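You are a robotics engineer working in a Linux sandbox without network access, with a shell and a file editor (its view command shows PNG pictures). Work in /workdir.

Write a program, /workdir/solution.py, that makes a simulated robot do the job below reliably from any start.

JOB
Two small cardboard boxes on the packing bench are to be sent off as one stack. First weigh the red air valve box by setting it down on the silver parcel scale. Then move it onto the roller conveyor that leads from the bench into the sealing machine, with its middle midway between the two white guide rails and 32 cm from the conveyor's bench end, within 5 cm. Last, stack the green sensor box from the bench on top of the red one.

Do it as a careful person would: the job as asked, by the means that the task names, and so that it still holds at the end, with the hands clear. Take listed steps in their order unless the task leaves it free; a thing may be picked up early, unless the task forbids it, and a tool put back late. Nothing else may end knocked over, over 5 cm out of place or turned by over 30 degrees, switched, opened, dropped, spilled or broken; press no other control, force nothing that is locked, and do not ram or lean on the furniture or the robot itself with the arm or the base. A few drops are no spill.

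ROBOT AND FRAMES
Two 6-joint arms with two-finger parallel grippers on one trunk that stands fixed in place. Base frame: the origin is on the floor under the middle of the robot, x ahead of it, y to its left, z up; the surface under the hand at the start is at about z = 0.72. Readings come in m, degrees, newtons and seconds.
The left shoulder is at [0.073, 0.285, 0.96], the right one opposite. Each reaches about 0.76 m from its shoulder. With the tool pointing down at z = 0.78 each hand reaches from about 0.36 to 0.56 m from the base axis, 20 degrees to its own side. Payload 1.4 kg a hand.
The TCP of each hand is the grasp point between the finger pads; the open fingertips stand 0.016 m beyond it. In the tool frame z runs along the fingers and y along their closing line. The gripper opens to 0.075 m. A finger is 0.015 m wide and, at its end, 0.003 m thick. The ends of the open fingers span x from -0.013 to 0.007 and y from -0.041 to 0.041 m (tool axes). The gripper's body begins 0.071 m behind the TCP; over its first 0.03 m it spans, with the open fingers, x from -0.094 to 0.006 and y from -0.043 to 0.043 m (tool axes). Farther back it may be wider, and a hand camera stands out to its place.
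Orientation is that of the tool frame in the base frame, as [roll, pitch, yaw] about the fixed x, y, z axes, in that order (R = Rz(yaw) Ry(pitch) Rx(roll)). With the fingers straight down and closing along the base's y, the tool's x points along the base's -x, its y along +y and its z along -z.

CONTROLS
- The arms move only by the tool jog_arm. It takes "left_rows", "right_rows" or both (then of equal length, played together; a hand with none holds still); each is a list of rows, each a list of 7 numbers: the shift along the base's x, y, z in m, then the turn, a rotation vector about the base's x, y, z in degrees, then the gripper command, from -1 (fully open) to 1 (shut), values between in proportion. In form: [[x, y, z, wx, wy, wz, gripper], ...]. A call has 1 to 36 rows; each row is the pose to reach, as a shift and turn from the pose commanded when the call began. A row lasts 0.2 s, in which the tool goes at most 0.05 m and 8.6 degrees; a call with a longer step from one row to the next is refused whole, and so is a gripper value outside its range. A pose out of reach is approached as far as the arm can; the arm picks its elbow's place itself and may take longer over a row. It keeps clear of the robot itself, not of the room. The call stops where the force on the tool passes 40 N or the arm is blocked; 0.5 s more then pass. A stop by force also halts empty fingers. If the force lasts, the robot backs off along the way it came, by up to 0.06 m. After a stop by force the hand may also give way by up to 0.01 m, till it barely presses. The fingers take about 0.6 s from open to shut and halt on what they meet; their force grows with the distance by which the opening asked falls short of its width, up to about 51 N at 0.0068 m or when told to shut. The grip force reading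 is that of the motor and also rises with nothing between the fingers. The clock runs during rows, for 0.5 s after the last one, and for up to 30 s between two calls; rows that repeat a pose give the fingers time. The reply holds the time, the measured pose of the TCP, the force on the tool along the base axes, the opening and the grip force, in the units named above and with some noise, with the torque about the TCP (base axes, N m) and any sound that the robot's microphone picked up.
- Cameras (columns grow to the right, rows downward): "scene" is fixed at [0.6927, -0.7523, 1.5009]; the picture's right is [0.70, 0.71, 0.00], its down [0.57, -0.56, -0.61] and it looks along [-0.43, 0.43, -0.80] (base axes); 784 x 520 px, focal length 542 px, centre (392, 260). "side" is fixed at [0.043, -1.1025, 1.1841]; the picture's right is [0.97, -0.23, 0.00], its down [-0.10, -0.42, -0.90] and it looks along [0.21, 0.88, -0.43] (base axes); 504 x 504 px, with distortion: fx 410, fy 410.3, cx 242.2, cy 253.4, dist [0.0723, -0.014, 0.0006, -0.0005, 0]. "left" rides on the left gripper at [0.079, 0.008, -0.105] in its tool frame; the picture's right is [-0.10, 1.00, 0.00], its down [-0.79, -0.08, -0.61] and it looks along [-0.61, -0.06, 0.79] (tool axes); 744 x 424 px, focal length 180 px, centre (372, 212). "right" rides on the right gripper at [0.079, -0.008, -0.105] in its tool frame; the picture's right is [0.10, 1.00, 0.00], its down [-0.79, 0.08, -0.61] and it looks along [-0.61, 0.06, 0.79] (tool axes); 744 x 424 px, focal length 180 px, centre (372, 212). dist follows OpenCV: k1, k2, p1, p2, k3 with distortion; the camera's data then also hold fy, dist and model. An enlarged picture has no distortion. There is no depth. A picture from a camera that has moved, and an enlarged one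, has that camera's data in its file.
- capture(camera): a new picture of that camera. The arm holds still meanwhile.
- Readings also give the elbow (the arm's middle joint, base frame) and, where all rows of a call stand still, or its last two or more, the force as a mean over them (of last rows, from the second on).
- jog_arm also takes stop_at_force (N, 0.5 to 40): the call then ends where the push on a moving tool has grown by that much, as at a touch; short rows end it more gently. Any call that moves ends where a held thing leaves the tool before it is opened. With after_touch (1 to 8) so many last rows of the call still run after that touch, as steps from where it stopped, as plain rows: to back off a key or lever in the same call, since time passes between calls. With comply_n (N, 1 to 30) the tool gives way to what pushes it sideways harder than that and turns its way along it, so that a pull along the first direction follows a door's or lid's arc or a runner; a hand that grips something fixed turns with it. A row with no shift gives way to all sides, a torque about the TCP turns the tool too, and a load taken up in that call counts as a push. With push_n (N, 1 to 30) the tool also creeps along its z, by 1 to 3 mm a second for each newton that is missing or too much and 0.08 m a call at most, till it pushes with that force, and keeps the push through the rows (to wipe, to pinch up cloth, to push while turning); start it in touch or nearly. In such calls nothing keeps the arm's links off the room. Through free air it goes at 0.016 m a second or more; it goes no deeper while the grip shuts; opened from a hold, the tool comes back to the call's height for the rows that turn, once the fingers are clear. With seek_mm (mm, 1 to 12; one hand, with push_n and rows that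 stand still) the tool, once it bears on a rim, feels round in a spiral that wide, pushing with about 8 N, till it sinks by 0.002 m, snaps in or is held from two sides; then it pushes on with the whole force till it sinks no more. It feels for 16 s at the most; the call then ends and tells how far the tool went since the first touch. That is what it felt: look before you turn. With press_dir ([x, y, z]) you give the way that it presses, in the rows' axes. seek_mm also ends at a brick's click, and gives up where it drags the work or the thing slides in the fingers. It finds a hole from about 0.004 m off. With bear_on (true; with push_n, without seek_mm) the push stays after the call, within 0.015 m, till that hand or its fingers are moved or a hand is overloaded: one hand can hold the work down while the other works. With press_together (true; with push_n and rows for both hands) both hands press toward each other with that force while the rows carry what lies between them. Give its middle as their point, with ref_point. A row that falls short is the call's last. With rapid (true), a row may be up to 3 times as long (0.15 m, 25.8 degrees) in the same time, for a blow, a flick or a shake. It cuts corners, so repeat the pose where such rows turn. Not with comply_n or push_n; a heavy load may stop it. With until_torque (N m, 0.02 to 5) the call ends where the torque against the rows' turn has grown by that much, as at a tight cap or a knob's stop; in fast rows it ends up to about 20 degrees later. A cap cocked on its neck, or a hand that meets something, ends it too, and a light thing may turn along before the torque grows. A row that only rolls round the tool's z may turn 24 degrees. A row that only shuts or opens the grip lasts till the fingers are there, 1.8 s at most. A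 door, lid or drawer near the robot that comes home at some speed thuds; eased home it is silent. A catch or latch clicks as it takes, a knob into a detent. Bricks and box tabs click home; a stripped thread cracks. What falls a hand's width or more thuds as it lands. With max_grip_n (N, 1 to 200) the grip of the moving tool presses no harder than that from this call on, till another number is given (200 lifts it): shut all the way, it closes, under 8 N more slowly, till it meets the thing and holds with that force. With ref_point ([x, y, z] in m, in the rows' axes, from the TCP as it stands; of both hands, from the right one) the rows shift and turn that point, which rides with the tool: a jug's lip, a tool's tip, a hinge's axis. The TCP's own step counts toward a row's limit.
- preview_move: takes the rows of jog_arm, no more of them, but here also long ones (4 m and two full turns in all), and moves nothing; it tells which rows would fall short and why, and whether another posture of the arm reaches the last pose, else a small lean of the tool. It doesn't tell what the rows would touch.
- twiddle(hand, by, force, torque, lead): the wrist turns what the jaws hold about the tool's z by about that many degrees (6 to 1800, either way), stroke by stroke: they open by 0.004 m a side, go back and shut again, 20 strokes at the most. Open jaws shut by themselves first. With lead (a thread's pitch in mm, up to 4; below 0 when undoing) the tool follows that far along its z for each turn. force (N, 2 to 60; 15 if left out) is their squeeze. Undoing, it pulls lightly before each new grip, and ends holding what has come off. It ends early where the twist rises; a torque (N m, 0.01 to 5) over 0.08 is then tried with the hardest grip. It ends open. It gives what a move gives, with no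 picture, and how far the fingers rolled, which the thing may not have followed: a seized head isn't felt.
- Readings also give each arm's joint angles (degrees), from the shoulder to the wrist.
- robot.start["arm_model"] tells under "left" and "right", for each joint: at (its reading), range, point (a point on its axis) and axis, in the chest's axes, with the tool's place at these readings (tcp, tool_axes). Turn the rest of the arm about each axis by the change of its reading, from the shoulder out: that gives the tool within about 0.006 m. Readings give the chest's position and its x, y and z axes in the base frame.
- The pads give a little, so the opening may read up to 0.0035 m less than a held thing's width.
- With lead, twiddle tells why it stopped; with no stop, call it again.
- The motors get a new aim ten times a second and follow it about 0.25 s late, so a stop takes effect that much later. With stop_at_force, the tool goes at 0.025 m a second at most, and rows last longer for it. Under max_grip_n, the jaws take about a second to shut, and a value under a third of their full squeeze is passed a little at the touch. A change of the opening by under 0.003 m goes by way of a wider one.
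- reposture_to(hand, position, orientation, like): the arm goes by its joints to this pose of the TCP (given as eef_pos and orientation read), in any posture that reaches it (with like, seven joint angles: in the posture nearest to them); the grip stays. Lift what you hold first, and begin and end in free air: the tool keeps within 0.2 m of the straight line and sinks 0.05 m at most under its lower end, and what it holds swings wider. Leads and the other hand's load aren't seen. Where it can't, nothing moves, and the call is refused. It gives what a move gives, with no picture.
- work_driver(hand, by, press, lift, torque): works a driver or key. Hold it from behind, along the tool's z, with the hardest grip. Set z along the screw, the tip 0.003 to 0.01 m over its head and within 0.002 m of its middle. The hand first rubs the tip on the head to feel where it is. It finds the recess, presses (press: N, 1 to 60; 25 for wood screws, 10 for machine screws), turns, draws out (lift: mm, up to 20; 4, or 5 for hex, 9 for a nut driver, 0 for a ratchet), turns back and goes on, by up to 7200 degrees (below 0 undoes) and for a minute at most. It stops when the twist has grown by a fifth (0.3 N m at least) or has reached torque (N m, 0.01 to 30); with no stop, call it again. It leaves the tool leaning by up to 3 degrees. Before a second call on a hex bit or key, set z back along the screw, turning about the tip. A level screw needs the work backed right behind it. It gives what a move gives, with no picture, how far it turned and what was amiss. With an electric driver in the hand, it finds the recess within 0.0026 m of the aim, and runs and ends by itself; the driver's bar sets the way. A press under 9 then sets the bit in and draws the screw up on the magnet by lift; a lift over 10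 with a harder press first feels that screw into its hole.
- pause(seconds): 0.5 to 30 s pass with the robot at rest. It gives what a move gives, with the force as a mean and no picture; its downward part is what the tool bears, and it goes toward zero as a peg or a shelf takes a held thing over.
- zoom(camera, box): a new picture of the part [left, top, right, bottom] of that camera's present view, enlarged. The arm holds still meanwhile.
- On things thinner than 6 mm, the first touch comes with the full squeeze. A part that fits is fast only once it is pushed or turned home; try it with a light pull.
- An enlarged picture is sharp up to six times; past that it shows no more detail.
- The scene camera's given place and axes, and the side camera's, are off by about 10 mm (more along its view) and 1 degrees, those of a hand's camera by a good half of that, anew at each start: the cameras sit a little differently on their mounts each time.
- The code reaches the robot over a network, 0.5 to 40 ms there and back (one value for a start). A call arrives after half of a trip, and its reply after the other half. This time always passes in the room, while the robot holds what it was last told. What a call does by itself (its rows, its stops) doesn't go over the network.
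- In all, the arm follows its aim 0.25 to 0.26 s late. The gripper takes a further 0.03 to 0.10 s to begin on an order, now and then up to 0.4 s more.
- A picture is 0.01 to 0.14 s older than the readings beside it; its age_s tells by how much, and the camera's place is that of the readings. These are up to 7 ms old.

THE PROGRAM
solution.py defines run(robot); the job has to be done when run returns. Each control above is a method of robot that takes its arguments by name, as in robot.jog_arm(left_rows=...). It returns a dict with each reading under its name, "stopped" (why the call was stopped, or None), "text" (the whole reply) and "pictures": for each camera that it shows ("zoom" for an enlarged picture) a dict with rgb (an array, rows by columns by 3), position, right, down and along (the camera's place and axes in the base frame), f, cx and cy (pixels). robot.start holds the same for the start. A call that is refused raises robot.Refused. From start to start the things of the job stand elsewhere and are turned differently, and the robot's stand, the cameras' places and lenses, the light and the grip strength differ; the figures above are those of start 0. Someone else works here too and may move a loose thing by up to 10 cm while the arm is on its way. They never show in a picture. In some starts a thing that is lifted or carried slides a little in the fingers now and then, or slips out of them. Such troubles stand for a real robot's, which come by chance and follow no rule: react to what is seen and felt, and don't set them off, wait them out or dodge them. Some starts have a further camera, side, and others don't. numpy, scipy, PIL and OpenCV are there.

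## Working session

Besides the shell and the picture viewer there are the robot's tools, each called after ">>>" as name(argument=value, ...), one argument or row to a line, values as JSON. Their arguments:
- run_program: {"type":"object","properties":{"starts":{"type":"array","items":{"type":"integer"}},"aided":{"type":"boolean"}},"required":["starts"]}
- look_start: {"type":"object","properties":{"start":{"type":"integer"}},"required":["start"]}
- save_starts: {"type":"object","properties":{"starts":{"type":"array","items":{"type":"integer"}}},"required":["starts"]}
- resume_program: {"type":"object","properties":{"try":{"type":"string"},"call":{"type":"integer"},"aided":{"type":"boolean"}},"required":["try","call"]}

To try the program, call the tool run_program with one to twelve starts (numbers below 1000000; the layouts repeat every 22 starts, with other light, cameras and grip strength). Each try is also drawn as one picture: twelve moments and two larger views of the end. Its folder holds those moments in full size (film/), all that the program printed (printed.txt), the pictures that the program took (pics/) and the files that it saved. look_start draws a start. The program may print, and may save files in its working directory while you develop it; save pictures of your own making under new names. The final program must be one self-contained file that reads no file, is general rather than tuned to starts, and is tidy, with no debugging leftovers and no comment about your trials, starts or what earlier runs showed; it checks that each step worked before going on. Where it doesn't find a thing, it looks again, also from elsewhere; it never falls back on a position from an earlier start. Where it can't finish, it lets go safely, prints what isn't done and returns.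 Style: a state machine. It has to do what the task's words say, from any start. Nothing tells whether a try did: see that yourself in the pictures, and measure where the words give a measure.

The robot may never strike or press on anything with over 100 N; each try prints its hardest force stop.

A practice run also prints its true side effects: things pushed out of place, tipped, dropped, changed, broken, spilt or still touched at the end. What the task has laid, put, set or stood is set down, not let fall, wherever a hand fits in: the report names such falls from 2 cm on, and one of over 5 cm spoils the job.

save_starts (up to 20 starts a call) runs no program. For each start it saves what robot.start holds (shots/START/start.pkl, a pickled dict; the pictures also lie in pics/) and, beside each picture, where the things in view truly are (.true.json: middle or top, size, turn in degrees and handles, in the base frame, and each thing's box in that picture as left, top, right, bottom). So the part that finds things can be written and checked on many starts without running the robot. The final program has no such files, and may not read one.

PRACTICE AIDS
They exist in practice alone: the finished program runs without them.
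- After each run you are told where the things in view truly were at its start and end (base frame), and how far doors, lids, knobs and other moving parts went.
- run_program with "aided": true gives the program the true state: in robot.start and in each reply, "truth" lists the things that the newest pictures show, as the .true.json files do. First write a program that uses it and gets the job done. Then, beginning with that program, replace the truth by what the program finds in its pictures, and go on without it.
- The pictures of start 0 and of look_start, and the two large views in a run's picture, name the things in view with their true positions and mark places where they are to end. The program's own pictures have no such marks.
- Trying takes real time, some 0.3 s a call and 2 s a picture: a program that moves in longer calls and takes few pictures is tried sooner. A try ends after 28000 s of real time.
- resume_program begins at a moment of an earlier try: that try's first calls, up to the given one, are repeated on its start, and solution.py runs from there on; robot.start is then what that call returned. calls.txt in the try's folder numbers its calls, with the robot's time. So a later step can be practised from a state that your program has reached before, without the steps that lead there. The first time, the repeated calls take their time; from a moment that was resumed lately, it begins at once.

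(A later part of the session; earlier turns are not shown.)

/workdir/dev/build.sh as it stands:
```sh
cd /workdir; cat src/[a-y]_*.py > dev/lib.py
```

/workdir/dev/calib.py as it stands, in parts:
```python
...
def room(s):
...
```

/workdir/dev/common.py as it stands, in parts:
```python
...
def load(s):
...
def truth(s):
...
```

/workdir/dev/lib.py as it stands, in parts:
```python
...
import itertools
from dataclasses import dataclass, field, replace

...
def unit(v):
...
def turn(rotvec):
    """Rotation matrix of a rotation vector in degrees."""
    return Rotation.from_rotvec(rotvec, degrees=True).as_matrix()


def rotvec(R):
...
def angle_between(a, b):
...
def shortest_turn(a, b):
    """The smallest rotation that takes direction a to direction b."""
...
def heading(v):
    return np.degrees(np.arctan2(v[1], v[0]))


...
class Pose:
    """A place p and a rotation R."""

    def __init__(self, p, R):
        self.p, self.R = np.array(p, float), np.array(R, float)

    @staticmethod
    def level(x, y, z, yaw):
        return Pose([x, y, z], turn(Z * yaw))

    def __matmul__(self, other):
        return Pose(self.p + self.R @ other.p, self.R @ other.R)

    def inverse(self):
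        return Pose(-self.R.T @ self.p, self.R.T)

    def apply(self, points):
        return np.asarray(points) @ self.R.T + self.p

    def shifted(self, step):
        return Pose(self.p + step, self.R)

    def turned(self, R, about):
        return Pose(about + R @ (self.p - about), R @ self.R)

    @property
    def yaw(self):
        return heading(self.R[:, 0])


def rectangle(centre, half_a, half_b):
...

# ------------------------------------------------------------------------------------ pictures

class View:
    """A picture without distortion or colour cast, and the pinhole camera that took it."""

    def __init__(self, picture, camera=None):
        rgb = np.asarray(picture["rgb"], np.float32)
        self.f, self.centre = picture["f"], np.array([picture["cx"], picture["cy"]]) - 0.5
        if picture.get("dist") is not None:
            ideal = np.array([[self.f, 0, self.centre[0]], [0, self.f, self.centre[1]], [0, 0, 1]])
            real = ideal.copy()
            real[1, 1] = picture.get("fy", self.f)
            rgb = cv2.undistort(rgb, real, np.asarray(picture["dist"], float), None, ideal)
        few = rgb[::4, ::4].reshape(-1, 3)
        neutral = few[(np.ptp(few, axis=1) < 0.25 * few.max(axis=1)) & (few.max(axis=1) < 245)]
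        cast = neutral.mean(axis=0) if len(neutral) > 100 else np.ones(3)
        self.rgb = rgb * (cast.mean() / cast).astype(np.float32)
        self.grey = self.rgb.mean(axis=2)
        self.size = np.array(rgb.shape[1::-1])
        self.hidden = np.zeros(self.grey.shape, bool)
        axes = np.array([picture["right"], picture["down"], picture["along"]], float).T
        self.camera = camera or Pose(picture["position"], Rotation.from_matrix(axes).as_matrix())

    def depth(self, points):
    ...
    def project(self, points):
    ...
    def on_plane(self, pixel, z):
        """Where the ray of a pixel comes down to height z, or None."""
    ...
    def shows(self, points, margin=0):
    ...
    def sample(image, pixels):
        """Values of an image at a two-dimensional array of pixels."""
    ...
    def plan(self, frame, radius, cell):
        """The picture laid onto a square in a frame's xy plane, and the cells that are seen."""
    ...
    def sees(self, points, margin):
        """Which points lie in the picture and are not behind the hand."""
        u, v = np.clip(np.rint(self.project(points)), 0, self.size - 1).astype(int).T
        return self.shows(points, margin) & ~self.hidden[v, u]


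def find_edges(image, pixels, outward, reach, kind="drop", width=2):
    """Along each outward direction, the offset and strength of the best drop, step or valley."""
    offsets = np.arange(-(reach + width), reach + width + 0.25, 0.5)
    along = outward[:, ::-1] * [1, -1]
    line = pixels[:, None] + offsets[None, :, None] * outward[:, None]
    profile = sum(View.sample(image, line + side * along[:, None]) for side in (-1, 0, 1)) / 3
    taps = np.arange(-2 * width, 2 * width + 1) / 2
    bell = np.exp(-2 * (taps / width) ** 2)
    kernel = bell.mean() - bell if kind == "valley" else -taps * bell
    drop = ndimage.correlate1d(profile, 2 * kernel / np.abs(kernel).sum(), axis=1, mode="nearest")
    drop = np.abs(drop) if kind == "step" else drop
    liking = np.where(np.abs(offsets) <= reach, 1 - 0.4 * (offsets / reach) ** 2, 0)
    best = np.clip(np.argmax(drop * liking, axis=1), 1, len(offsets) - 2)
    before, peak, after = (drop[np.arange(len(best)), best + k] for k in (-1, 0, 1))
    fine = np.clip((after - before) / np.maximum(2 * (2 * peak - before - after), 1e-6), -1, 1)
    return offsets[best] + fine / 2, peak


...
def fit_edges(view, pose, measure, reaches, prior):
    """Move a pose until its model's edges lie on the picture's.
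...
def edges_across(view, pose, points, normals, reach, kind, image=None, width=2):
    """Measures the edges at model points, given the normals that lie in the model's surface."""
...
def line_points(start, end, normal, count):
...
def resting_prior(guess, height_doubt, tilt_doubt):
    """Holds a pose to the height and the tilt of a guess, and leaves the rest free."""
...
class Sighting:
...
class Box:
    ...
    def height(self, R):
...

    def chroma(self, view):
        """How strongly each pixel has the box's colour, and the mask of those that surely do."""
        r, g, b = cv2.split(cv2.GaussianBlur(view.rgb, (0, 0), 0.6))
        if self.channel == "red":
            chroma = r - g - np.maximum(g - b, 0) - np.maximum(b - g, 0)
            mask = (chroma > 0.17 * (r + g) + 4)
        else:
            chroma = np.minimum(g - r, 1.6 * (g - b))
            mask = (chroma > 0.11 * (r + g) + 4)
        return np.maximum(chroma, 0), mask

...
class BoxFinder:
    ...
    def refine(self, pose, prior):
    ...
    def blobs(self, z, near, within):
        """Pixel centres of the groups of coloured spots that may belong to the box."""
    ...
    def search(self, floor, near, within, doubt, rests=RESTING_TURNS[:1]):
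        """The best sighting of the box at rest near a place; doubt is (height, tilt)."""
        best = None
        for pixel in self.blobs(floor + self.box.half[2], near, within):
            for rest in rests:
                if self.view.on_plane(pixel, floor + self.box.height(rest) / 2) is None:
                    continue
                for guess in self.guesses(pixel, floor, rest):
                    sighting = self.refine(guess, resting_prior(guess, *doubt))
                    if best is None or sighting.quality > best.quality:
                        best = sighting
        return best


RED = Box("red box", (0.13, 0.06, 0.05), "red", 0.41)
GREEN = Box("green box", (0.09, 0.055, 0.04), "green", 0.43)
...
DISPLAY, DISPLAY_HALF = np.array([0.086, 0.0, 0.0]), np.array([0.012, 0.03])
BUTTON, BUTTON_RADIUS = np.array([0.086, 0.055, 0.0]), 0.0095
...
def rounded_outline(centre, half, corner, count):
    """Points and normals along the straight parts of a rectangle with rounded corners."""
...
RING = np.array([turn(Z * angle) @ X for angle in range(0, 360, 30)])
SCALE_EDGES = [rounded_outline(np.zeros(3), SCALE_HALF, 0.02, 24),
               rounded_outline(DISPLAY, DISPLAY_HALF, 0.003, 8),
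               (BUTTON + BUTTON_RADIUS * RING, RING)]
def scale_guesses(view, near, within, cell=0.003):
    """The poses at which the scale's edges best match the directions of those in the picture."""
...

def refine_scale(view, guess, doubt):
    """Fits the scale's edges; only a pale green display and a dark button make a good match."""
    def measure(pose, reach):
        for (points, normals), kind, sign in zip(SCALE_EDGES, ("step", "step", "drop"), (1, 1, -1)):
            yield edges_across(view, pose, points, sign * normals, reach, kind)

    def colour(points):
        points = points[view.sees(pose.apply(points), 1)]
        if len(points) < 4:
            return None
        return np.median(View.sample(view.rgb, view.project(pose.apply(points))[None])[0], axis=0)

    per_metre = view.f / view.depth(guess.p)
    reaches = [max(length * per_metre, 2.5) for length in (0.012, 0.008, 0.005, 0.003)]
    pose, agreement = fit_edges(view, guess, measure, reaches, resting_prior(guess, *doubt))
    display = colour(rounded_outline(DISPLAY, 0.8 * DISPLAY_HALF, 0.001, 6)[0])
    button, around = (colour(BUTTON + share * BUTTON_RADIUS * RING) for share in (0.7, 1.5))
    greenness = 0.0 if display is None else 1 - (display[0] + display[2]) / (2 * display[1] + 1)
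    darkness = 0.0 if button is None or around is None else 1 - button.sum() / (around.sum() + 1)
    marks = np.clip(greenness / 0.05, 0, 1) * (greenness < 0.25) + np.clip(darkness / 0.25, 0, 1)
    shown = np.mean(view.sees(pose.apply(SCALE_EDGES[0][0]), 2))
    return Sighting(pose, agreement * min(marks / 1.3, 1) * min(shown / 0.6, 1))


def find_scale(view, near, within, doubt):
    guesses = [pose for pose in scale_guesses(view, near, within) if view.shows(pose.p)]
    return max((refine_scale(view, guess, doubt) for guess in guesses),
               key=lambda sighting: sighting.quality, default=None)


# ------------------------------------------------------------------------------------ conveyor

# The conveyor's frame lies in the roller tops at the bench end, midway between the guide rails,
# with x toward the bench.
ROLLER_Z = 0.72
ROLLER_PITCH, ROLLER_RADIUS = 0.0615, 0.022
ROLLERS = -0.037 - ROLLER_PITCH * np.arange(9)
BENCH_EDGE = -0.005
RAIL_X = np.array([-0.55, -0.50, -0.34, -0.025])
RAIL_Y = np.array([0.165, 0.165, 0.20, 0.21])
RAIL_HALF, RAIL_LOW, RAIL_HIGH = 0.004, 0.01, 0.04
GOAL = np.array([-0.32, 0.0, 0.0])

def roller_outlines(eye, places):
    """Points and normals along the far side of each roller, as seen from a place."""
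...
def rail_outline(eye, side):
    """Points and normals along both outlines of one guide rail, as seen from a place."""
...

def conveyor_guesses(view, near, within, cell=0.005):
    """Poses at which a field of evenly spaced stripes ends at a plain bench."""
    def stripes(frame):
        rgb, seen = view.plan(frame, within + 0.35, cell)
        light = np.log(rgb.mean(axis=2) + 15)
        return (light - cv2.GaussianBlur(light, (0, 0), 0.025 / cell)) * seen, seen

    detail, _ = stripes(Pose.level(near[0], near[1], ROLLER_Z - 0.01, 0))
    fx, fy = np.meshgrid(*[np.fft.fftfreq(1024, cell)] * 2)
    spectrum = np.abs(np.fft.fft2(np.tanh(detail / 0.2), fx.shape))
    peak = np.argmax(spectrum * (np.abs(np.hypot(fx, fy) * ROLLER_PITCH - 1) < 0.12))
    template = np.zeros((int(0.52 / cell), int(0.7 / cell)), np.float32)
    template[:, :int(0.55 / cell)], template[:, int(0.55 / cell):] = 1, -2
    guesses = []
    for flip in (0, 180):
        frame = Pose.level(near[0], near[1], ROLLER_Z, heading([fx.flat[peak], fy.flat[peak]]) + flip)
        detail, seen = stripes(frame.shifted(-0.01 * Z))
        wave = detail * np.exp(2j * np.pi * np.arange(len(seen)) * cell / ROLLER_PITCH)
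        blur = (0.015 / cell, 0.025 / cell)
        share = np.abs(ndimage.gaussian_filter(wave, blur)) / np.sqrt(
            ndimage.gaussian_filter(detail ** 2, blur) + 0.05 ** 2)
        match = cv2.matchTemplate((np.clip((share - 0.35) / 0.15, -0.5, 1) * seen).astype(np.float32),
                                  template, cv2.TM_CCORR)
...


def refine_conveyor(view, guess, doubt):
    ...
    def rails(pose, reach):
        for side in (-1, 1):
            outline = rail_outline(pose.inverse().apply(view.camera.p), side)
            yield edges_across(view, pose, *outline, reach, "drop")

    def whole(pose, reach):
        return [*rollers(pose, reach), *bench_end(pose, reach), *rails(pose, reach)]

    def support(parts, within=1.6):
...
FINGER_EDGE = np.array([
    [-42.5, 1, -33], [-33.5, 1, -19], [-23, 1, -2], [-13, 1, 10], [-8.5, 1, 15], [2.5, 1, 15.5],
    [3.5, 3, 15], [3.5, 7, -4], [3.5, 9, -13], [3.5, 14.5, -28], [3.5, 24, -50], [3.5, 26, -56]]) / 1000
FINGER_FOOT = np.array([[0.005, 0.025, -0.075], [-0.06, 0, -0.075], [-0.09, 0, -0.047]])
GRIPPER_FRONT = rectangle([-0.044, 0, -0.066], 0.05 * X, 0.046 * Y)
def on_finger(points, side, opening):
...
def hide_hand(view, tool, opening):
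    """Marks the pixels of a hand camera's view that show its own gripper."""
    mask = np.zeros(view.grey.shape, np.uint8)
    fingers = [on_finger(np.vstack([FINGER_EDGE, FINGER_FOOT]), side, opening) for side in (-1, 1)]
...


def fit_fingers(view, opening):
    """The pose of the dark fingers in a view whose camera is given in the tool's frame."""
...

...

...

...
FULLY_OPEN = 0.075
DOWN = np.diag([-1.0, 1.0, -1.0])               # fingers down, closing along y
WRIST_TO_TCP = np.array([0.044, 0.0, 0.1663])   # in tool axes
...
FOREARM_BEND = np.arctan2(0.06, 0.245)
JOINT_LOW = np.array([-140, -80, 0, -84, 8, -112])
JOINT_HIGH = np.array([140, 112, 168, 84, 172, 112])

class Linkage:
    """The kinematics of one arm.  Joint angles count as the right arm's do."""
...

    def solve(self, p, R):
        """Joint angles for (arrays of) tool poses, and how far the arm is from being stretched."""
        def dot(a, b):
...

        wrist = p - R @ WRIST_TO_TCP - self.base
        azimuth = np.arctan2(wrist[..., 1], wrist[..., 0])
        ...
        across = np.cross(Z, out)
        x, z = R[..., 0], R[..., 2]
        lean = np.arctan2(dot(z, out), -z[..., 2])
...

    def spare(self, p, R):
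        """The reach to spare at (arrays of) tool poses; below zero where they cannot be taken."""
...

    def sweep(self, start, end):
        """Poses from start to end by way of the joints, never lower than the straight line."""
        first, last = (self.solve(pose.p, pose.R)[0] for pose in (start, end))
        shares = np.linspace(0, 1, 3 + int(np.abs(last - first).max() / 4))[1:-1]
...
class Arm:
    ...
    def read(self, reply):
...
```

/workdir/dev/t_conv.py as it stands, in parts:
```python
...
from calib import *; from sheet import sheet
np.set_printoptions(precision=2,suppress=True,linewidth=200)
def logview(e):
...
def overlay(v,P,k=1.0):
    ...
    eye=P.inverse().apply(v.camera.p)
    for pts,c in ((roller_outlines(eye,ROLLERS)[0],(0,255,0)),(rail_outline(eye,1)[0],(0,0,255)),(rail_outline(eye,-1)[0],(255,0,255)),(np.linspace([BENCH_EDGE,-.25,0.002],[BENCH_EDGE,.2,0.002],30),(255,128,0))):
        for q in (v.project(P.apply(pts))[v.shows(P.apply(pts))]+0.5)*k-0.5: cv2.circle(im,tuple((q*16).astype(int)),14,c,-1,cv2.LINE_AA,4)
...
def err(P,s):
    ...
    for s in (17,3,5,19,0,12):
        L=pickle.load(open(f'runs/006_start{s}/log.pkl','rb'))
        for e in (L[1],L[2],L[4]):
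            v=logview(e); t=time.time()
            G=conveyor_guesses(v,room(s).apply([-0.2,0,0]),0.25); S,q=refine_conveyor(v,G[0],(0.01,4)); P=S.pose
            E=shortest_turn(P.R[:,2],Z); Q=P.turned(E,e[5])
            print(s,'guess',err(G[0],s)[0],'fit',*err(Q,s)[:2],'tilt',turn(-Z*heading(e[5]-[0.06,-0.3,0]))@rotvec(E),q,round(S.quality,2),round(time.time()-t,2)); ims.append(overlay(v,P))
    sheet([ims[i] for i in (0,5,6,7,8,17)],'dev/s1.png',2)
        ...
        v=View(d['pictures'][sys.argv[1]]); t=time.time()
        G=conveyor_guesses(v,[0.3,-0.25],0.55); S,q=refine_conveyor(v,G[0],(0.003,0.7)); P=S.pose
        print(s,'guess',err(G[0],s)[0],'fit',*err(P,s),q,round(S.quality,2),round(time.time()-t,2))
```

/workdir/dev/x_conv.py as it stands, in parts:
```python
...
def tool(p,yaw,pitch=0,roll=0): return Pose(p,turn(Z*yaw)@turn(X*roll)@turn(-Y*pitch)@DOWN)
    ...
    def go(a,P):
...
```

```bash
cd /workdir; python - <<'E'
s=open('src/e_conveyor.py').read()
a=s.index('def conveyor_guesses')
s=s[:a]+'''def guess_conveyor(view, near, within, bench, cell=0.005):
    """The pose at which a field of evenly spaced stripes ends, toward a place on the bench."""
    def stripes(frame):
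        rgb, seen = view.plan(frame.shifted(-0.01 * Z), within + 0.35, cell)
        light = np.log(rgb.mean(axis=2) + 15)
        return (light - cv2.GaussianBlur(light, (0, 0), 0.025 / cell)) * seen, seen

    detail, _ = stripes(Pose.level(near[0], near[1], ROLLER_Z, 0))
    fx, fy = np.meshgrid(*[np.fft.fftfreq(1024, cell)] * 2)
    spectrum = np.abs(np.fft.fft2(np.tanh(detail / 0.2), fx.shape))
    peak = np.argmax(spectrum * (np.abs(np.hypot(fx, fy) * ROLLER_PITCH - 1) < 0.12))
    template = np.ones((int(0.52 / cell), int(0.7 / cell)), np.float32)
    template[:, int(0.55 / cell):] = -2
    guesses = []
    for flip in (0, 180):
        frame = Pose.level(near[0], near[1], ROLLER_Z, heading([fx.flat[peak], fy.flat[peak]]) + flip)
        detail, seen = stripes(frame)
        wave = detail * np.exp(2j * np.pi * np.arange(len(seen)) * cell / ROLLER_PITCH)
        blur = (0.015 / cell, 0.025 / cell)
        share = np.abs(ndimage.gaussian_filter(wave, blur)) / np.sqrt(
            ndimage.gaussian_filter(detail ** 2, blur) + 0.05 ** 2)
        striped = np.clip((share - 0.35) / 0.15, -0.5, 1) * seen
        match = cv2.matchTemplate(striped.astype(np.float32), template, cv2.TM_CCORR)
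        x, y = (np.array(cv2.minMaxLoc(match)[3]) - len(seen) // 2) * cell + [0.53, 0.31]
        guesses.append(frame @ Pose.level(x, y, 0, 0))
    return max(guesses, key=lambda pose: pose.inverse().apply(bench)[0])


def refine_conveyor(view, guess, doubt):
    """Fits the rollers, then finds the bench end among them and the rails along them."""
    def rollers(pose, reach, places=ROLLERS):
        outlines = roller_outlines(pose.inverse().apply(view.camera.p), places)
        return [edges_across(view, pose, *outlines, reach, "drop")]

    def rails(pose, reach):
        eye = pose.inverse().apply(view.camera.p)
        return [edges_across(view, pose, *rail_outline(eye, side), reach, "drop") for side in (-1, 1)]

    def whole(pose, reach):
        bench_end = edges_across(view, pose, *BENCH_END, reach, "drop")
        return rollers(pose, reach) + [bench_end] + rails(pose, reach)

    def support(parts, within=1.6):
        return np.array([np.sum((np.abs(offsets) < within) * weights) / max(len(weights), 20)
                         for _, _, offsets, weights in parts])

    def slid(pose, axis, shifts):
        return [pose.shifted(pose.R @ axis * shift) for shift in shifts]

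    def fit(start, measure, reaches):
        return fit_edges(view, start, measure, reaches, lambda pose: np.append(
            level(pose), (pose.p - start.p) @ start.R[:, 1] / 0.01))

    def ending_at(pose):
        pose = max(slid(pose, Y, np.arange(-0.15, 0.15, 0.004)),
                   key=lambda option: support(rails(option, 3), 2).sum())
        pose, _ = fit(pose, whole, reaches[1:])
        shares = support(whole(pose, 3))
        beyond = support(rollers(pose, 4, ROLLERS[:2] + 2 * ROLLER_PITCH), 3)[0]
        return Sighting(pose, float(shares @ [0.2, 0.25, 0.275, 0.275] - 0.3 * beyond))

    level = resting_prior(guess, *doubt)
    per_metre = view.f / np.linalg.norm(guess.apply(GOAL / 2) - view.camera.p)
    reaches = [max(length * per_metre, 2.5) for length in (0.02, 0.014, 0.008, 0.005)]
    fitted, _ = max((fit(start, rollers, reaches) for start in slid(guess, X, (-0.02, 0, 0.02))),
                    key=lambda result: result[1])
    ALL[:]=list(map(ending_at, slid(fitted, X, ROLLER_PITCH * np.arange(-2, 3))))
    return max(ALL, key=lambda sighting: sighting.quality)
ALL=[]

'''
s=s.replace("BENCH_EDGE = -0.005\n","BENCH_END = line_points([-0.005, -0.25, 0.002], [-0.005, 0.2, 0.002], -X, 40)\n")
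open('src/e_conveyor.py','w').write(s)
s=open('dev/t_conv.py').read()
s=s.replace("np.linspace([BENCH_EDGE,-.25,0.002],[BENCH_EDGE,.2,0.002],30)","BENCH_END[0]")
s=s.replace("G=conveyor_guesses(v,room(s).apply([-0.2,0,0]),0.25); S,q=refine_conveyor(v,G[0],(0.01,4))","G=[room(s)@Pose.level(0.02,-0.02,0.72,1)]; S=refine_conveyor(v,G[0],(0.01,4)); q=np.array([a.quality for a in ALL])")
s=s.replace("G=conveyor_guesses(v,[0.3,-0.25],0.55); S,q=refine_conveyor(v,G[0],(0.003,0.7))","G=[guess_conveyor(v,[0.3,-0.25],0.55,truth(s)['parcel scale pan']['top'])]; S=refine_conveyor(v,G[0],(0.003,0.7)); q=np.array([a.quality for a in ALL])")
s=s.replace("print(s,'guess',err(G[0],s)[0],","print(s,").replace("np.set_printoptions(precision=2","np.set_printoptions(precision=2")
open('dev/t_conv.py','w').write(s)
E
sh dev/build.sh
cat > dev/t_rail.py <<'E'
from t_conv import *
import lib
V=[]
for s in (17,3,5,19,0,12):
    L=pickle.load(open(f'runs/006_start{s}/log.pkl','rb'))
    for e in (L[1],L[2],L[4]):
        v=logview(e); S=refine_conveyor(v,room(s)@Pose.level(0,0,0.72,0),(0.01,4))
        if S.quality>0.55: V.append((v,S.pose))
for s in range(40):
    v=View(load(s)['pictures']['scene']); S=refine_conveyor(v,room(s)@Pose.level(0,0,0.72,0),(0.003,0.7))
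    if S.quality>0.6: V.append((v,S.pose))
print(len(V))
# residuals of rail edges as linear function of knot ys, half, low, high
for it in range(3):
    A=[];B=[]
    for v,P in V:
        eye=P.inverse().apply(v.camera.p)
        for side in (-1,1):
            pts,out,off,w=edges_across(v,P,*rail_outline(eye,side),3,'drop')
            for p,o,f,ww in zip(pts,out,off,w):
                if ww<0.8 or abs(f)>2.5: continue
                g=[(v.project(P.apply(p+0.001*d))-v.project(P.apply(p)))@o for d in (Y,Z)]
                k=np.zeros(11); xs=np.linspace(-0.55,-0.025,8)
                for j in range(8): k[j]=side*g[0]*np.interp(p[0],xs,np.eye(8)[j])
                k[8]=g[0]*np.sign(p[1]-side*np.interp(p[0],lib.RAIL_X,lib.RAIL_Y)); k[9 if p[2]<0.025 else 10]=g[1]
                A.append(k);B.append(f)
    x=np.linalg.lstsq(np.array(A),np.array(B),rcond=None)[0]; print(xs,np.interp(xs,lib.RAIL_X,lib.RAIL_Y)*1000+x[:8],x[8:],np.std(B),np.std(B-np.array(A)@x)); break
E
python dev/t_rail.py; python dev/t_conv.py hand;  python dev/t_conv.py scene
```

```text
53
[-0.55 -0.48 -0.4  -0.33 -0.25 -0.18 -0.1  -0.03] [166.43 172.28 187.04 198.75 202.2  205.34 208.47 211.74] [-0.22  0.87 -1.  ] 0.9725869361025611 0.743034869424025
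17 fit [ 0.19 -1.24 -2.9 ] 1.0 tilt [2.79 3.07 0.  ] [0.62 0.61 0.86 0.54 0.41] 0.86 0.23
17 fit [ -3.04 -12.2    2.83] 1.0 tilt [2.89 2.02 0.  ] [0.43 0.62 0.85 0.48 0.34] 0.85 0.24
17 fit [-10.68  -9.68   3.82] 1.0 tilt [3.5  3.51 0.  ] [0.53 0.69 0.46 0.33 0.23] 0.69 0.23
3 fit [17.4  -7.33 -1.3 ] 3.1 tilt [1.47 0.1  0.  ] [0.31 0.48 0.7  0.48 0.29] 0.7 0.26
3 fit [ 6.34 -8.73 -1.18] 3.3 tilt [1.52 0.02 0.  ] [0.56 0.67 0.86 0.49 0.38] 0.86 0.25
3 fit [ 0.96 -0.73 -0.43] 3.3 tilt [1.68 0.43 0.  ] [0.48 0.52 0.75 0.5  0.38] 0.75 0.24
5 fit [-102.96   14.89    5.81] 2.9 tilt [1.09 2.26 0.  ] [0.44 0.39 0.44 0.38 0.19] 0.44 0.21
5 fit [16.64 -1.42 -1.68] 2.7 tilt [2.21 1.32 0.  ] [0.42 0.52 0.79 0.52 0.42] 0.79 0.26
5 fit [10.06  1.06 -0.36] 3.3 tilt [2.34 1.11 0.  ] [0.48 0.63 0.73 0.54 0.42] 0.73 0.24
19 fit [ 5.18  0.61 -9.01] 1.1 tilt [ 2.33 -1.6   0.  ] [0.05 0.58 0.84 0.43 0.41] 0.84 0.2
19 fit [7.66 8.01 2.15] 1.7 tilt [ 2.35 -1.7   0.  ] [0.6  0.92 0.49 0.39 0.21] 0.92 0.25
19 fit [11.35  9.29  8.34] 1.2 tilt [ 2.38 -1.4   0.  ] [0.45 0.5  0.6  0.3  0.25] 0.6 0.22
0 fit [-6.24  4.06 -0.34] -0.5 tilt [1.43 3.77 0.  ] [0.31 0.6  0.85 0.51 0.37] 0.85 0.22
0 fit [-8.   -8.63  3.67] 0.1 tilt [1.79 3.05 0.  ] [0.34 0.46 0.87 0.36 0.31] 0.87 0.24
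0 fit [-12.82 -11.27   5.85] -0.1 tilt [2.18 3.83 0.  ] [0.5  0.57 0.41 0.27 0.2 ] 0.57 0.22
12 fit [-0.75  0.94 -2.38] -0.8 tilt [-0.8  2.3  0. ] [0.41 0.65 0.85 0.56 0.42] 0.85 0.25
12 fit [ 0.96 -6.93  3.12] -0.6 tilt [-0.21  2.62  0.  ] [0.45 0.51 0.9  0.52 0.34] 0.9 0.25
12 fit [ -1.62 -13.59   5.23] -0.6 tilt [-0.05  3.11  0.  ] [0.31 0.59 0.79 0.51 0.31] 0.79 0.23
0 fit [  7.62 -14.03  -0.05] -0.9 0.5 [0.14 0.09 0.29 0.73 0.37] 0.73 0.4
1 fit [-11.15   2.28   5.51] -0.4 0.5 [0.11 0.13 0.32 0.7  0.43] 0.7 0.36
2 fit [-1.87  2.85 -4.94] -0.7 1.1 [0.1  0.27 0.73 0.51 0.28] 0.73 0.36
3 fit [ -1.27 -16.25 -15.78] 1.9 1.4 [0.23 0.13 0.34 0.87 0.49] 0.87 0.32
4 fit [ 8.97 -1.59  0.41] 0.4 0.6 [0.1  0.29 0.7  0.33 0.31] 0.7 0.36
5 fit [-2.79 17.93 -4.17] -0.2 1.4 [0.16 0.26 0.64 0.41 0.35] 0.64 0.33
6 fit [ 9.16 25.94 -8.5 ] 0.0 1.0 [0.01 0.02 0.28 0.63 0.4 ] 0.63 0.33
7 fit [-14.24  34.39  -7.06] -0.3 0.8 [0.1  0.09 0.14 0.63 0.38] 0.63 0.36
8 fit [15.08 -0.17  1.68] -0.3 1.1 [0.08 0.22 0.67 0.35 0.34] 0.67 0.36
9 fit [-4.71 -9.92 12.77] 0.6 0.8 [0.17 0.32 0.69 0.36 0.34] 0.69 0.35
10 fit [-8.04 -8.71 -2.78] -0.2 0.0 [0.17 0.28 0.54 0.3  0.23] 0.54 0.31
11 fit [ 3.54 15.37  6.21] 0.5 0.4 [0.11 0.11 0.28 0.62 0.33] 0.62 0.36
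12 fit [  9.5   28.16 -14.17] 1.0 2.0 [0.33 0.26 0.37 0.67 0.49] 0.67 0.35
13 fit [ -8.76 -17.79   4.68] 0.6 0.7 [0.11 0.22 0.63 0.29 0.29] 0.63 0.31
14 fit [-0.25  1.8   3.93] -0.3 0.5 [0.1  0.11 0.35 0.83 0.42] 0.83 0.36
15 fit [ 0.32  2.25 -0.9 ] 0.8 0.7 [0.05 0.27 0.75 0.28 0.31] 0.75 0.36
16 fit [  5.45 -10.45   5.36] 0.4 0.3 [0.12 0.29 0.71 0.31 0.34] 0.71 0.35
17 fit [10.31 -6.84  8.21] -0.0 0.7 [0.13 0.28 0.6  0.41 0.28] 0.6 0.36
18 fit [19.17 22.67 -5.75] 0.5 0.2 [0.07 0.32 0.4  0.01 0.18] 0.4 0.36
19 fit [-6.32  6.11 -9.23] 0.5 1.3 [0.1  0.14 0.3  0.83 0.46] 0.83 0.35
20 fit [ 20.82   5.19 -20.18] -0.1 1.9 [0.32 0.45 0.69 0.3  0.21] 0.69 0.31
21 fit [ 9.25  3.39 -2.63] -0.1 1.3 [0.1  0.09 0.35 0.81 0.39] 0.81 0.35
22 fit [ -6.02 -22.19   6.73] 0.7 0.7 [0.27 0.24 0.49 0.32 0.23] 0.49 0.3
23 fit [-17.    -5.31  14.05] 0.0 2.0 [0.13 0.28 0.63 0.32 0.32] 0.63 0.34
24 fit [ 2.89 14.44  5.33] -0.1 1.3 [0.19 0.27 0.42 0.8  0.4 ] 0.8 0.33
25 fit [8.64 8.81 1.37] -0.3 1.1 [0.1  0.33 0.86 0.36 0.32] 0.86 0.35
26 fit [-15.72  11.98  14.2 ] -0.7 2.1 [0.13 0.12 0.21 0.57 0.34] 0.57 0.35
27 fit [-3.57 23.95  6.64] -0.5 1.4 [0.16 0.21 0.37 0.79 0.39] 0.79 0.36
28 fit [-25.49   6.31  -3.  ] 0.8 0.7 [0.23 0.1  0.45 0.28 0.24] 0.45 0.32
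29 fit [-4.22 15.56 -1.85] -0.3 0.8 [0.07 0.28 0.74 0.32 0.3 ] 0.74 0.36
30 fit [ 10.48 -11.3    6.07] 0.2 0.8 [0.13 0.17 0.3  0.7  0.37] 0.7 0.35
31 fit [ 0.89 -5.33  4.36] 0.5 0.4 [0.14 0.22 0.75 0.44 0.32] 0.75 0.33
32 fit [-2.42 -1.15  1.68] -0.2 0.1 [0.08 0.36 0.76 0.47 0.35] 0.76 0.35
33 fit [13.28 15.02  2.27] -0.6 0.2 [0.09 0.27 0.65 0.32 0.26] 0.65 0.35
34 fit [ 9.39 -3.07  6.77] 1.1 0.6 [0.16 0.31 0.79 0.32 0.32] 0.79 0.35
35 fit [12.13  0.5  -5.61] -0.0 0.9 [0.11 0.35 0.91 0.48 0.25] 0.91 0.35
36 fit [-15.05   0.68  13.72] -0.5 0.7 [0.1  0.16 0.27 0.76 0.35] 0.76 0.34
37 fit [ -4.84 -17.39   1.21] 0.4 0.6 [0.22 0.37 0.78 0.42 0.29] 0.78 0.35
38 fit [  4.99 -13.67  -9.55] 0.3 0.9 [0.09 0.1  0.35 0.74 0.48] 0.74 0.34
39 fit [ -4.02   1.93 -17.12] 0.5 1.4 [0.2  0.32 0.62 0.41 0.4 ] 0.62 0.35
```

```bash
cd /workdir; python - <<'E'
s=open('src/e_conveyor.py').read()
s=s.replace("RAIL_Y = np.array([0.165, 0.165, 0.20, 0.21])","RAIL_Y = np.array([0.166, 0.167, 0.198, 0.212])").replace("0.004, 0.01, 0.04\n","0.004, 0.011, 0.039\n")
s=s.replace('''    ALL[:]=list(map(ending_at, slid(fitted, X, ROLLER_PITCH * np.arange(-2, 3))))
    return max(ALL, key=lambda sighting: sighting.quality)
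ALL=[]
''','''    return best_of(map(ending_at, slid(fitted, X, ROLLER_PITCH * np.arange(-2, 3))))


def find_conveyor(view, near, within, bench, doubt):
    return refine_conveyor(view, guess_conveyor(view, near, within, bench), doubt)

''')
open('src/e_conveyor.py','w').write(s)

s=open('src/a_geometry.py').read()
s=s.replace('''    """Rotation matrix of a rotation vector in degrees."""
    return Rotation.from_rotvec(rotvec, degrees=True).as_matrix()
''','''    """Rotation matrices of rotation vectors in degrees."""
    matrices = Rotation.from_rotvec(np.reshape(rotvec, (-1, 3)), degrees=True).as_matrix()
    return matrices.reshape(np.shape(rotvec) + (3,))


def rotated(R, v):
    return (R @ v[..., None])[..., 0]
''')
s=s.replace("    return np.degrees(np.arctan2(v[1], v[0]))","    v = np.asarray(v)\n    return np.degrees(np.arctan2(v[..., 1], v[..., 0]))")
s=s.replace('"""A place p and a rotation R."""','"""A place p and a rotation R, or arrays of them."""')
s=s.replace('''    def __matmul__(self, other):
        return Pose(self.p + self.R @ other.p, self.R @ other.R)
''','''    @staticmethod
    def stack(poses):
        return Pose([pose.p for pose in poses], [pose.R for pose in poses])

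    def __getitem__(self, index):
        return Pose(self.p[index], self.R[index])

    def __matmul__(self, other):
        return Pose(self.p + rotated(self.R, other.p), self.R @ other.R)
''')
s=s.replace("        return np.asarray(points) @ self.R.T + self.p\n","""        spread = self.p[..., None, :] if self.p.ndim > 1 else self.p
        return np.asarray(points) @ np.swapaxes(self.R, -1, -2) + spread
""")
s=s.replace('''        return heading(self.R[:, 0])
''','''        return heading(self.R[..., 0])

    @property
    def lean(self):
        return angle_between(self.R[:, 2], Z)

    def is_near(self, other, length, angle):
        return (np.linalg.norm(self.p - other.p) < length
                and np.linalg.norm(rotvec(self.R @ other.R.T)) < angle)


HOME = Pose.level(0, 0, 0, 0)
HALF_TURN = Pose.level(0, 0, 0, 180)
''').replace("from dataclasses import dataclass, field, replace","from dataclasses import dataclass")
open('src/a_geometry.py','w').write(s)

s=open('src/b_view.py').read()
s=s.replace("def __init__(self, picture, camera=None):","def __init__(self, picture):").replace("self.camera = camera or Pose(","self.camera = Pose(")
s=s.replace('''        """Which points lie in the picture and are not behind the hand."""''','''        """Which points lie in the picture and are not hidden."""''')
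s=s.replace('''def find_edges(''','''    def hide(self, points):
        """Marks the pixels behind a convex body as hidden."""
        pixels = np.clip(self.project(points), -5e3, 5e3).astype(np.int32)
        mask = cv2.fillConvexPoly(np.zeros(self.grey.shape, np.uint8), cv2.convexHull(pixels), 1)
        self.hidden = self.hidden | (cv2.dilate(mask, np.ones((7, 7), np.uint8)) > 0)


def find_edges(''').replace("~self.hidden[v, u]\n\n\n    def hide","~self.hidden[v, u]\n\n    def hide")
s=s.rstrip('\n')+'''


NOT_SEEN = Sighting(None, 0.0)


def best_of(sightings):
    return max(sightings, key=lambda sighting: sighting.quality, default=NOT_SEEN)


'''
open('src/b_view.py','w').write(s)

s=open('src/c_box.py').read()
a=s.index("        best = None\n"); b=s.index("RED = Box")
s=s[:a]+'''        return best_of(self.refine(guess, resting_prior(guess, *doubt))
                       for pixel in self.blobs(floor + self.box.half[2], near, within) for rest in rests
                       if self.view.on_plane(pixel, floor + self.box.height(rest) / 2) is not None
                       for guess in self.guesses(pixel, floor, rest))

    def in_hand(self, tool, expected):
        """The best sighting of the box between the pads, where it may have slid or swung."""
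        def between_pads(pose):
            held = tool.inverse() @ pose
            return np.array([held.p[1] / 0.002, *np.degrees(held.R @ across)[[0, 2]] / 1.5,
                             *(pose.p - expected.p) / 0.02])

        across = np.rint(expected.R.T @ tool.R[:, 1])
        sighting = self.refine(expected, between_pads)
        if sighting.quality > 0.7:
            return sighting
        slid = [expected.turned(turn(tool.R[:, 1] * angle), tool.p).shifted(tool.R @ [x, 0, z])
                for angle in range(-45, 46, 15) for x in np.arange(-0.03, 0.031, 0.01)
                for z in np.arange(-0.01, 0.031, 0.01)]
        likely = sorted(slid, key=self.overlap)[-6:]
        return best_of([sighting] + [self.refine(pose, between_pads) for pose in likely])


'''+s[b:]
s=s.replace('''    def chroma(self, view):''','''    def resting(self, pose):
        """The box's frame with z up and x along the longer level side, and its half sizes there."""
        up = np.argmax(np.abs(pose.R[2]))
        x, z = pose.R[:, 1 if up == 0 else 0], pose.R[:, up] * np.sign(pose.R[2, up])
        frame = Pose(pose.p, np.array([x, np.cross(z, x), z]).T)
        return frame, np.abs(frame.R.T @ pose.R) @ self.half

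    def chroma(self, view):''')
open('src/c_box.py','w').write(s)

s=open('src/d_scale.py').read()
a=s.index("def refine_scale")
s=s[:a]+'''def refine_scale(view, guess, doubt):
    def measure(pose, reach):
        for (points, normals), kind, sign in zip(SCALE_EDGES, ("step", "step", "drop"), (1, 1, -1)):
            yield edges_across(view, pose, points, sign * normals, reach, kind)

    per_metre = view.f / view.depth(guess.p)
    reaches = [max(length * per_metre, 2.5) for length in (0.012, 0.008, 0.005, 0.003)]
    return Sighting(*fit_edges(view, guess, measure, reaches, resting_prior(guess, *doubt)))


def likeness_to_scale(view, pose):
    """From 0 to 1: whether an outline is mostly seen and holds a green display and a dark button."""
    def colour(points):
        points = points[view.sees(pose.apply(points), 1)]
        if len(points) < 4:
            return None
        return np.median(View.sample(view.rgb, view.project(pose.apply(points))[None])[0], axis=0)

    display = colour(rounded_outline(DISPLAY, 0.8 * DISPLAY_HALF, 0.001, 6)[0])
    button, around = (colour(BUTTON + share * BUTTON_RADIUS * RING) for share in (0.7, 1.5))
    greenness = 0.0 if display is None else 1 - (display[0] + display[2]) / (2 * display[1] + 1)
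    darkness = 0.0 if button is None or around is None else 1 - button.sum() / (around.sum() + 1)
    marks = np.clip(greenness / 0.05, 0, 1) * (greenness < 0.25) + np.clip(darkness / 0.25, 0, 1)
    shown = np.mean(view.sees(pose.apply(SCALE_EDGES[0][0]), 2))
    return min(marks / 1.3, 1) * min(shown / 0.6, 1)


def find_scale(view, near, within, doubt):
    fits = [refine_scale(view, guess, doubt) for guess in scale_guesses(view, near, within)
            if view.shows(guess.p)]
    return best_of(Sighting(fit.pose, fit.quality * likeness_to_scale(view, fit.pose)) for fit in fits)


'''
open('src/d_scale.py','w').write(s)

s=open('src/f_fingers.py').read()
a=s.index("    mask = np.zeros(view.grey.shape"); b=s.index("def fit_fingers")
s=s[:a]+'''    for side in (-1, 1):
        for part in (FINGER_EDGE[1:9], np.vstack([FINGER_EDGE[[0, 1, 8, 9, 10, 11]], FINGER_FOOT])):
            view.hide(tool.apply(on_finger(part, side, opening)))
    view.hide(tool.apply(np.vstack([GRIPPER_FRONT, GRIPPER_FRONT - 0.08 * Z])))


'''+s[b:]
open('src/f_fingers.py','w').write(s)

s=open('src/g_linkage.py').read()
a=s.index("    def spare("); b=s.index("    def sweep(")
s=s[:a]+'''    def spare(self, pose):
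        """The reach to spare at tool poses; below zero where they cannot be taken."""
        joints, slack = self.solve(pose)
        return np.where(np.all((joints > JOINT_LOW) & (joints < JOINT_HIGH), axis=-1), slack, -1.0)

    def within_reach(self, pose, spare=0.006):
        """The pose, drawn toward the shoulder if it lies too far out."""
        inward = unit((self.base - pose.p) * [1, 1, 0])
        options = (pose.shifted(length * inward) for length in np.arange(0, 0.2, 0.005))
        return next((option for option in options if self.spare(option) >= spare), pose)

'''+s[b:]
s=s.replace("def solve(self, p, R):",'def solve(self, pose):').replace('"""Joint angles for (arrays of) tool poses,','"""Joint angles for tool poses,')
s=s.replace("wrist = p - R @ WRIST_TO_TCP","wrist = pose.p - pose.R @ WRIST_TO_TCP").replace("x, z = R[..., 0], R[..., 2]","x, z = pose.R[..., 0], pose.R[..., 2]")
s=s.replace("self.solve(pose.p, pose.R)[0]","self.solve(pose)[0]").replace("JOINT_LOW = np.array([-140, -80, 0, -84, 8, -112])","JOINT_LOW = np.array([-140, -80, 0, -84, 8, -110])").replace("[140, 112, 168, 84, 172, 112]","[140, 112, 168, 84, 172, 110]")
s=s.replace("never lower than the straight line","at an evenly changing height")
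open('src/g_linkage.py','w').write(s)
E
cat > src/h_arm.py <<'E'
class Blocked(Exception):
    """A move ended before its last pose."""


class Arm:
    """One arm with its gripper and its camera.

    The hand hangs some degrees off its readings.  That tilt is learnt from level things in the
    hand's pictures, and the poses that this class takes and gives are corrected for it.
    """

    def __init__(self, robot, hand, parking_heading):
        self.robot, self.hand, start = robot, hand, robot.start
        waist, shoulder = start["arm_model"][hand]["point"][:2]
        self.linkage = Linkage(np.add(start["chest position"], [waist[0], waist[1], shoulder[2]]))
        self.parking = self.stretched(parking_heading, 0.22, 0.99)
        self.read(start)
        self.grip = -1.0
        self.tilt, self.knows_tilt = np.zeros(3), False
        self.mount = self.reading.inverse() @ View(start["pictures"][hand]).camera
        self.fingers = Sighting(HOME, 0.0)

    def read(self, reply):
        angles = Rotation.from_euler("xyz", reply[self.hand + "_orientation"], degrees=True)
        self.reading = Pose(reply[self.hand + "_eef_pos"], angles.as_matrix())
        self.opening = reply[self.hand + "_opening"]
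        return reply["stopped"]

    def stretched(self, direction, length, z, pitch=0):
        """The pose with the hand that far from the shoulder, its fingers pitched outward."""
        place = self.linkage.base * [1, 1, 0] + turn(Z * direction) @ [length, 0, z]
        return Pose(place, turn(Z * direction) @ turn(-Y * pitch) @ DOWN)

    def facing(self, place):
        return turn(np.multiply.outer(heading(place - self.linkage.base), Z))

    @property
    def pose(self):
        return Pose(self.reading.p, turn(self.facing(self.reading.p) @ self.tilt) @ self.reading.R)

    def as_read(self, pose):
        return Pose(pose.p, turn(-self.facing(pose.p) @ self.tilt) @ pose.R)

    def spare(self, pose):
        return self.linkage.spare(self.as_read(pose))

    def within_reach(self, pose):
        return Pose(self.linkage.within_reach(self.as_read(pose)).p, pose.R)

    def level(self, pose, view):
        """Learns the hand's tilt from a thing that should lie level; returns its pose set right."""
        up = max(np.vstack([pose.R.T, -pose.R.T]), key=lambda axis: axis[2])
        if angle_between(up, Z) > (4.5 if self.knows_tilt else 9):
            return pose
        correction = shortest_turn(up, Z)
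        self.tilt = self.tilt + self.facing(self.reading.p).T @ rotvec(correction)
        self.knows_tilt = True
        view.camera = view.camera.turned(correction, self.reading.p)
        return pose.turned(correction, self.reading.p)

    def look(self):
        view = View(self.robot.capture(camera=self.hand)["pictures"][self.hand])
        self.reading = view.camera @ self.mount.inverse()
        if self.fingers.quality < 0.95 and self.opening > FULLY_OPEN - 0.002:
            view.camera = self.mount
            self.fingers = best_of([self.fingers, fit_fingers(view, self.opening)])
        view.camera = self.pose @ self.fingers.pose.inverse() @ self.mount
        hide_hand(view, self.pose, self.opening)
        return view

    def jog(self, poses, **options):
        here = self.reading
        rows = [[*map(float, pose.p - here.p), *map(float, rotvec(pose.R @ here.R.T)), self.grip]
                for pose in poses]
        return self.read(self.robot.jog_arm(**{self.hand + "_rows": rows}, **options))

    def follow(self, path, step=0.03, **options):
        """Moves through poses, at most a step for each row."""
        poses = spaced([self.reading] + [self.as_read(pose) for pose in path], step, 230 * step)
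        while poses:
            batch, poses = poses[:28], poses[28:]
            stopped = self.jog(spaced([self.reading, batch[0]], 0.045, 8) + batch[1:], **options)
            if stopped or not self.reading.is_near(batch[-1], 0.03, 8):
                raise Blocked(stopped or "the arm fell short")

    def move(self, pose, step=0.02, within=0.002, **options):
        """Goes straight to a pose, and makes up for what the soft joints lag behind."""
        for _ in range(3):
            self.follow([pose], step, **options)
            if self.pose.is_near(pose, within, 1.5):
                break

    def set_grip(self, grip, **options):
        self.grip = float(grip)
        self.jog([self.reading] * 3, **options)

    def wait(self, seconds):
        self.read(self.robot.pause(seconds=seconds))


def spaced(path, length, angle):
    """Evenly spaced poses along a path, at most that length and that angle apart."""
    legs = [(b.p - a.p, rotvec(b.R @ a.R.T)) for a, b in zip(path, path[1:])]
    ends = np.cumsum([0] + [max(np.linalg.norm(shift) / length, np.linalg.norm(spin) / angle, 1e-6)
                            for shift, spin in legs])
    poses = []
    for at in np.linspace(0, ends[-1], int(np.ceil(ends[-1])) + 1)[1:]:
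        i = min(np.searchsorted(ends, at), len(legs)) - 1
        share = (at - ends[i]) / (ends[i + 1] - ends[i])
        poses.append(Pose(path[i].p + share * legs[i][0], turn(share * legs[i][1]) @ path[i].R))
    return poses


E
cat > src/i_planning.py <<'E'
# ------------------------------------------------------------------------------------ planning

@dataclass
class Block:
    """An obstacle: a rectangle, and all that lies under it."""
    frame: Pose
    half: tuple
    top: float

    def clearance(self, points):
        beyond = np.abs((points - self.frame.p) @ self.frame.R[:, :2]) - self.half
        aside = np.linalg.norm(np.maximum(beyond, 0), axis=-1) + np.minimum(beyond.max(axis=-1), 0)
        return np.maximum(aside, points[..., 2] - self.top)


CROSSBEAM = Block(Pose.level(0.041, 0, 0, 0), (0.123, 0.437), 0.86)     # carries the robot's arms


def wire(corners, spacing=0.02):
    """Points along a line through corners."""
    corners = np.array(corners, float)
    return np.concatenate([np.linspace(a, b, 2 + int(np.linalg.norm(b - a) / spacing))[1:]
                           for a, b in zip(corners, corners[1:])])


HALF_HAND = wire([[-0.094, 0, -0.06], [-0.09, 0.046, -0.047], [-0.03, 0.045, -0.018],
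                  [-0.011, 0.041, 0.016], [0.006, 0.041, 0.016], [0.006, 0.05, -0.025],
                  [0.006, 0.063, -0.055], [0.006, 0.045, -0.1], [0.095, 0.022, -0.105],
                  [0.095, 0.022, -0.14], [-0.044, 0.04, -0.166], [-0.094, 0.043, -0.1]], 0.025)
HAND = np.vstack([HALF_HAND, HALF_HAND * [1, -1, 1]])


def footprint(half):
    corners = rectangle(-half[2] * Z, half[0] * X, half[1] * Y)
    return wire([*corners, corners[0]])


def clearance(poses, points, obstacles):
    """The least distance from the obstacles of points that ride with each of the poses."""
    placed = poses.apply(points)
    return np.min([block.clearance(placed).min(axis=-1) for block in obstacles], axis=0)


def raised(tool, height):
    """The pose from which the fingers slide down on a box, between upright and along themselves."""
    way = Z - tool.R[..., 2] * [0.6, 0.6, 0]
    way = way - tool.R[..., 1] * np.sum(way * tool.R[..., 1], axis=-1, keepdims=True)
    return tool.shifted(height * way / way[..., 2:])


@dataclass
class Options:
    """Poses to choose from, and what each costs."""
    poses: Pose
    costs: np.ndarray

    @staticmethod
    def of(pairs):
        poses, costs = zip(*pairs)
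        return Options(Pose.stack(poses), np.array(costs, float))

    def __add__(self, other):
        return Options(Pose(np.concatenate([self.poses.p, other.poses.p]),
                            np.concatenate([self.poses.R, other.poses.R])),
                       np.concatenate([self.costs, other.costs]))

    def both_ways(self):
        return self + Options(self.poses @ HALF_TURN, self.costs)


def grasps(half, roll=0):
    """Tool poses across a box's width in its resting frame, the fingertips just off the ground."""
    options = []
    for pitch, offset in itertools.product(range(-20, 51, 10), (0.3, 0, -0.2, -0.4)):
        R = turn(X * roll) @ turn(-Y * pitch) @ DOWN
        z = max(0.009 - half[2] - (HALF_HAND[abs(HALF_HAND[:, 2]) < 0.02] @ R[2] * 1).min()
                + 0.041 * (R[2, 1] - abs(R[2, 1])), half[2] - 0.026)
        cost = abs(pitch - 2) / 80 + (pitch > 40) * 0.3 + abs(offset) * 2 + abs(roll) / 12
        options.append((Pose([offset * half[0], 0, z], R), cost))
    return Options.of(options)


def effort(arm, tools, obstacles):
    """The cost of bringing the hand down to tool poses; infinite where that cannot be done."""
    spare = np.minimum(arm.spare(tools), arm.spare(raised(tools, 0.05)) + 0.003)
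    costs = np.where(spare > 0.006, 30 * np.maximum(0.03 - spare, 0), np.inf)
    feasible = np.isfinite(costs)
    room = clearance(tools[feasible], HAND, obstacles)
    costs[feasible] += np.where(room > -0.002, 150 * np.maximum(0.016 - room, 0), np.inf)
    return costs


def placing_costs(arm, holds, targets, obstacles):
    """For each target and each hold, the cost of setting the box down there."""
    return effort(arm, targets.poses[:, None] @ holds[None], obstacles) + targets.costs[:, None]


def onward_costs(arms, half, places, targets, obstacles):
    """For each place, the least cost of taking a box from there to a target in one go."""
    holds, best = grasps(half), np.inf
    for arm in arms:
        placing = placing_costs(arm, holds.poses, targets.both_ways(), obstacles).min(axis=0)
        for frames in (places, places @ HALF_TURN):
            picking = effort(arm, frames[:, None] @ holds.poses[None], obstacles)
            best = np.minimum(best, (picking + holds.costs + placing).min(axis=1))
    return best


@dataclass
class Pick:
    cost: float
    arm: Arm
    hold: Pose      # the tool's pose in the box's frame


def plan_pick(arms, box, pose, targets, obstacles):
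    """The best way to pick a box up so that it can be set down on one of the targets."""
    frame, half = box.resting(pose)
    picks = []
    for arm in arms:
        placing = placing_costs(arm, grasps(half).poses, targets.both_ways(), obstacles).min(axis=0)
        for side, roll in itertools.product((frame, frame @ HALF_TURN), range(-10, 11, 5)):
            holds = grasps(half, roll)
            tools = side @ holds.poses
            way = np.abs(arm.linkage.solve(tools)[0] - arm.linkage.solve(arm.reading)[0]).max(axis=-1)
            costs = effort(arm, tools, obstacles) + holds.costs + placing + np.minimum(way, 100) / 300
            picks.append(Pick(costs.min(), arm, pose.inverse() @ tools[costs.argmin()]))
    return min(picks, key=lambda pick: pick.cost)


E
sh dev/build.sh; python -c "
import sys; sys.path.insert(0,'dev')
from lib import *
print(len(HAND)); g=grasps(RED.half); print(np.round(g.poses.p[::4]*1000)); g=grasps(GREEN.half,10); print(np.round(g.poses.p[::4]*1000))"
```

```text
60
[[20.  0.  3.]
 [20.  0.  2.]
 [20.  0.  0.]
 [20.  0.  1.]
 [20.  0.  1.]
 [20.  0.  1.]
 [20.  0.  0.]
 [20.  0. -1.]]
[[14.  0.  0.]
 [14.  0. -1.]
 [14.  0. -2.]
 [14.  0. -2.]
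 [14.  0. -1.]
 [14.  0. -2.]
 [14.  0. -2.]
 [14.  0. -3.]]
```

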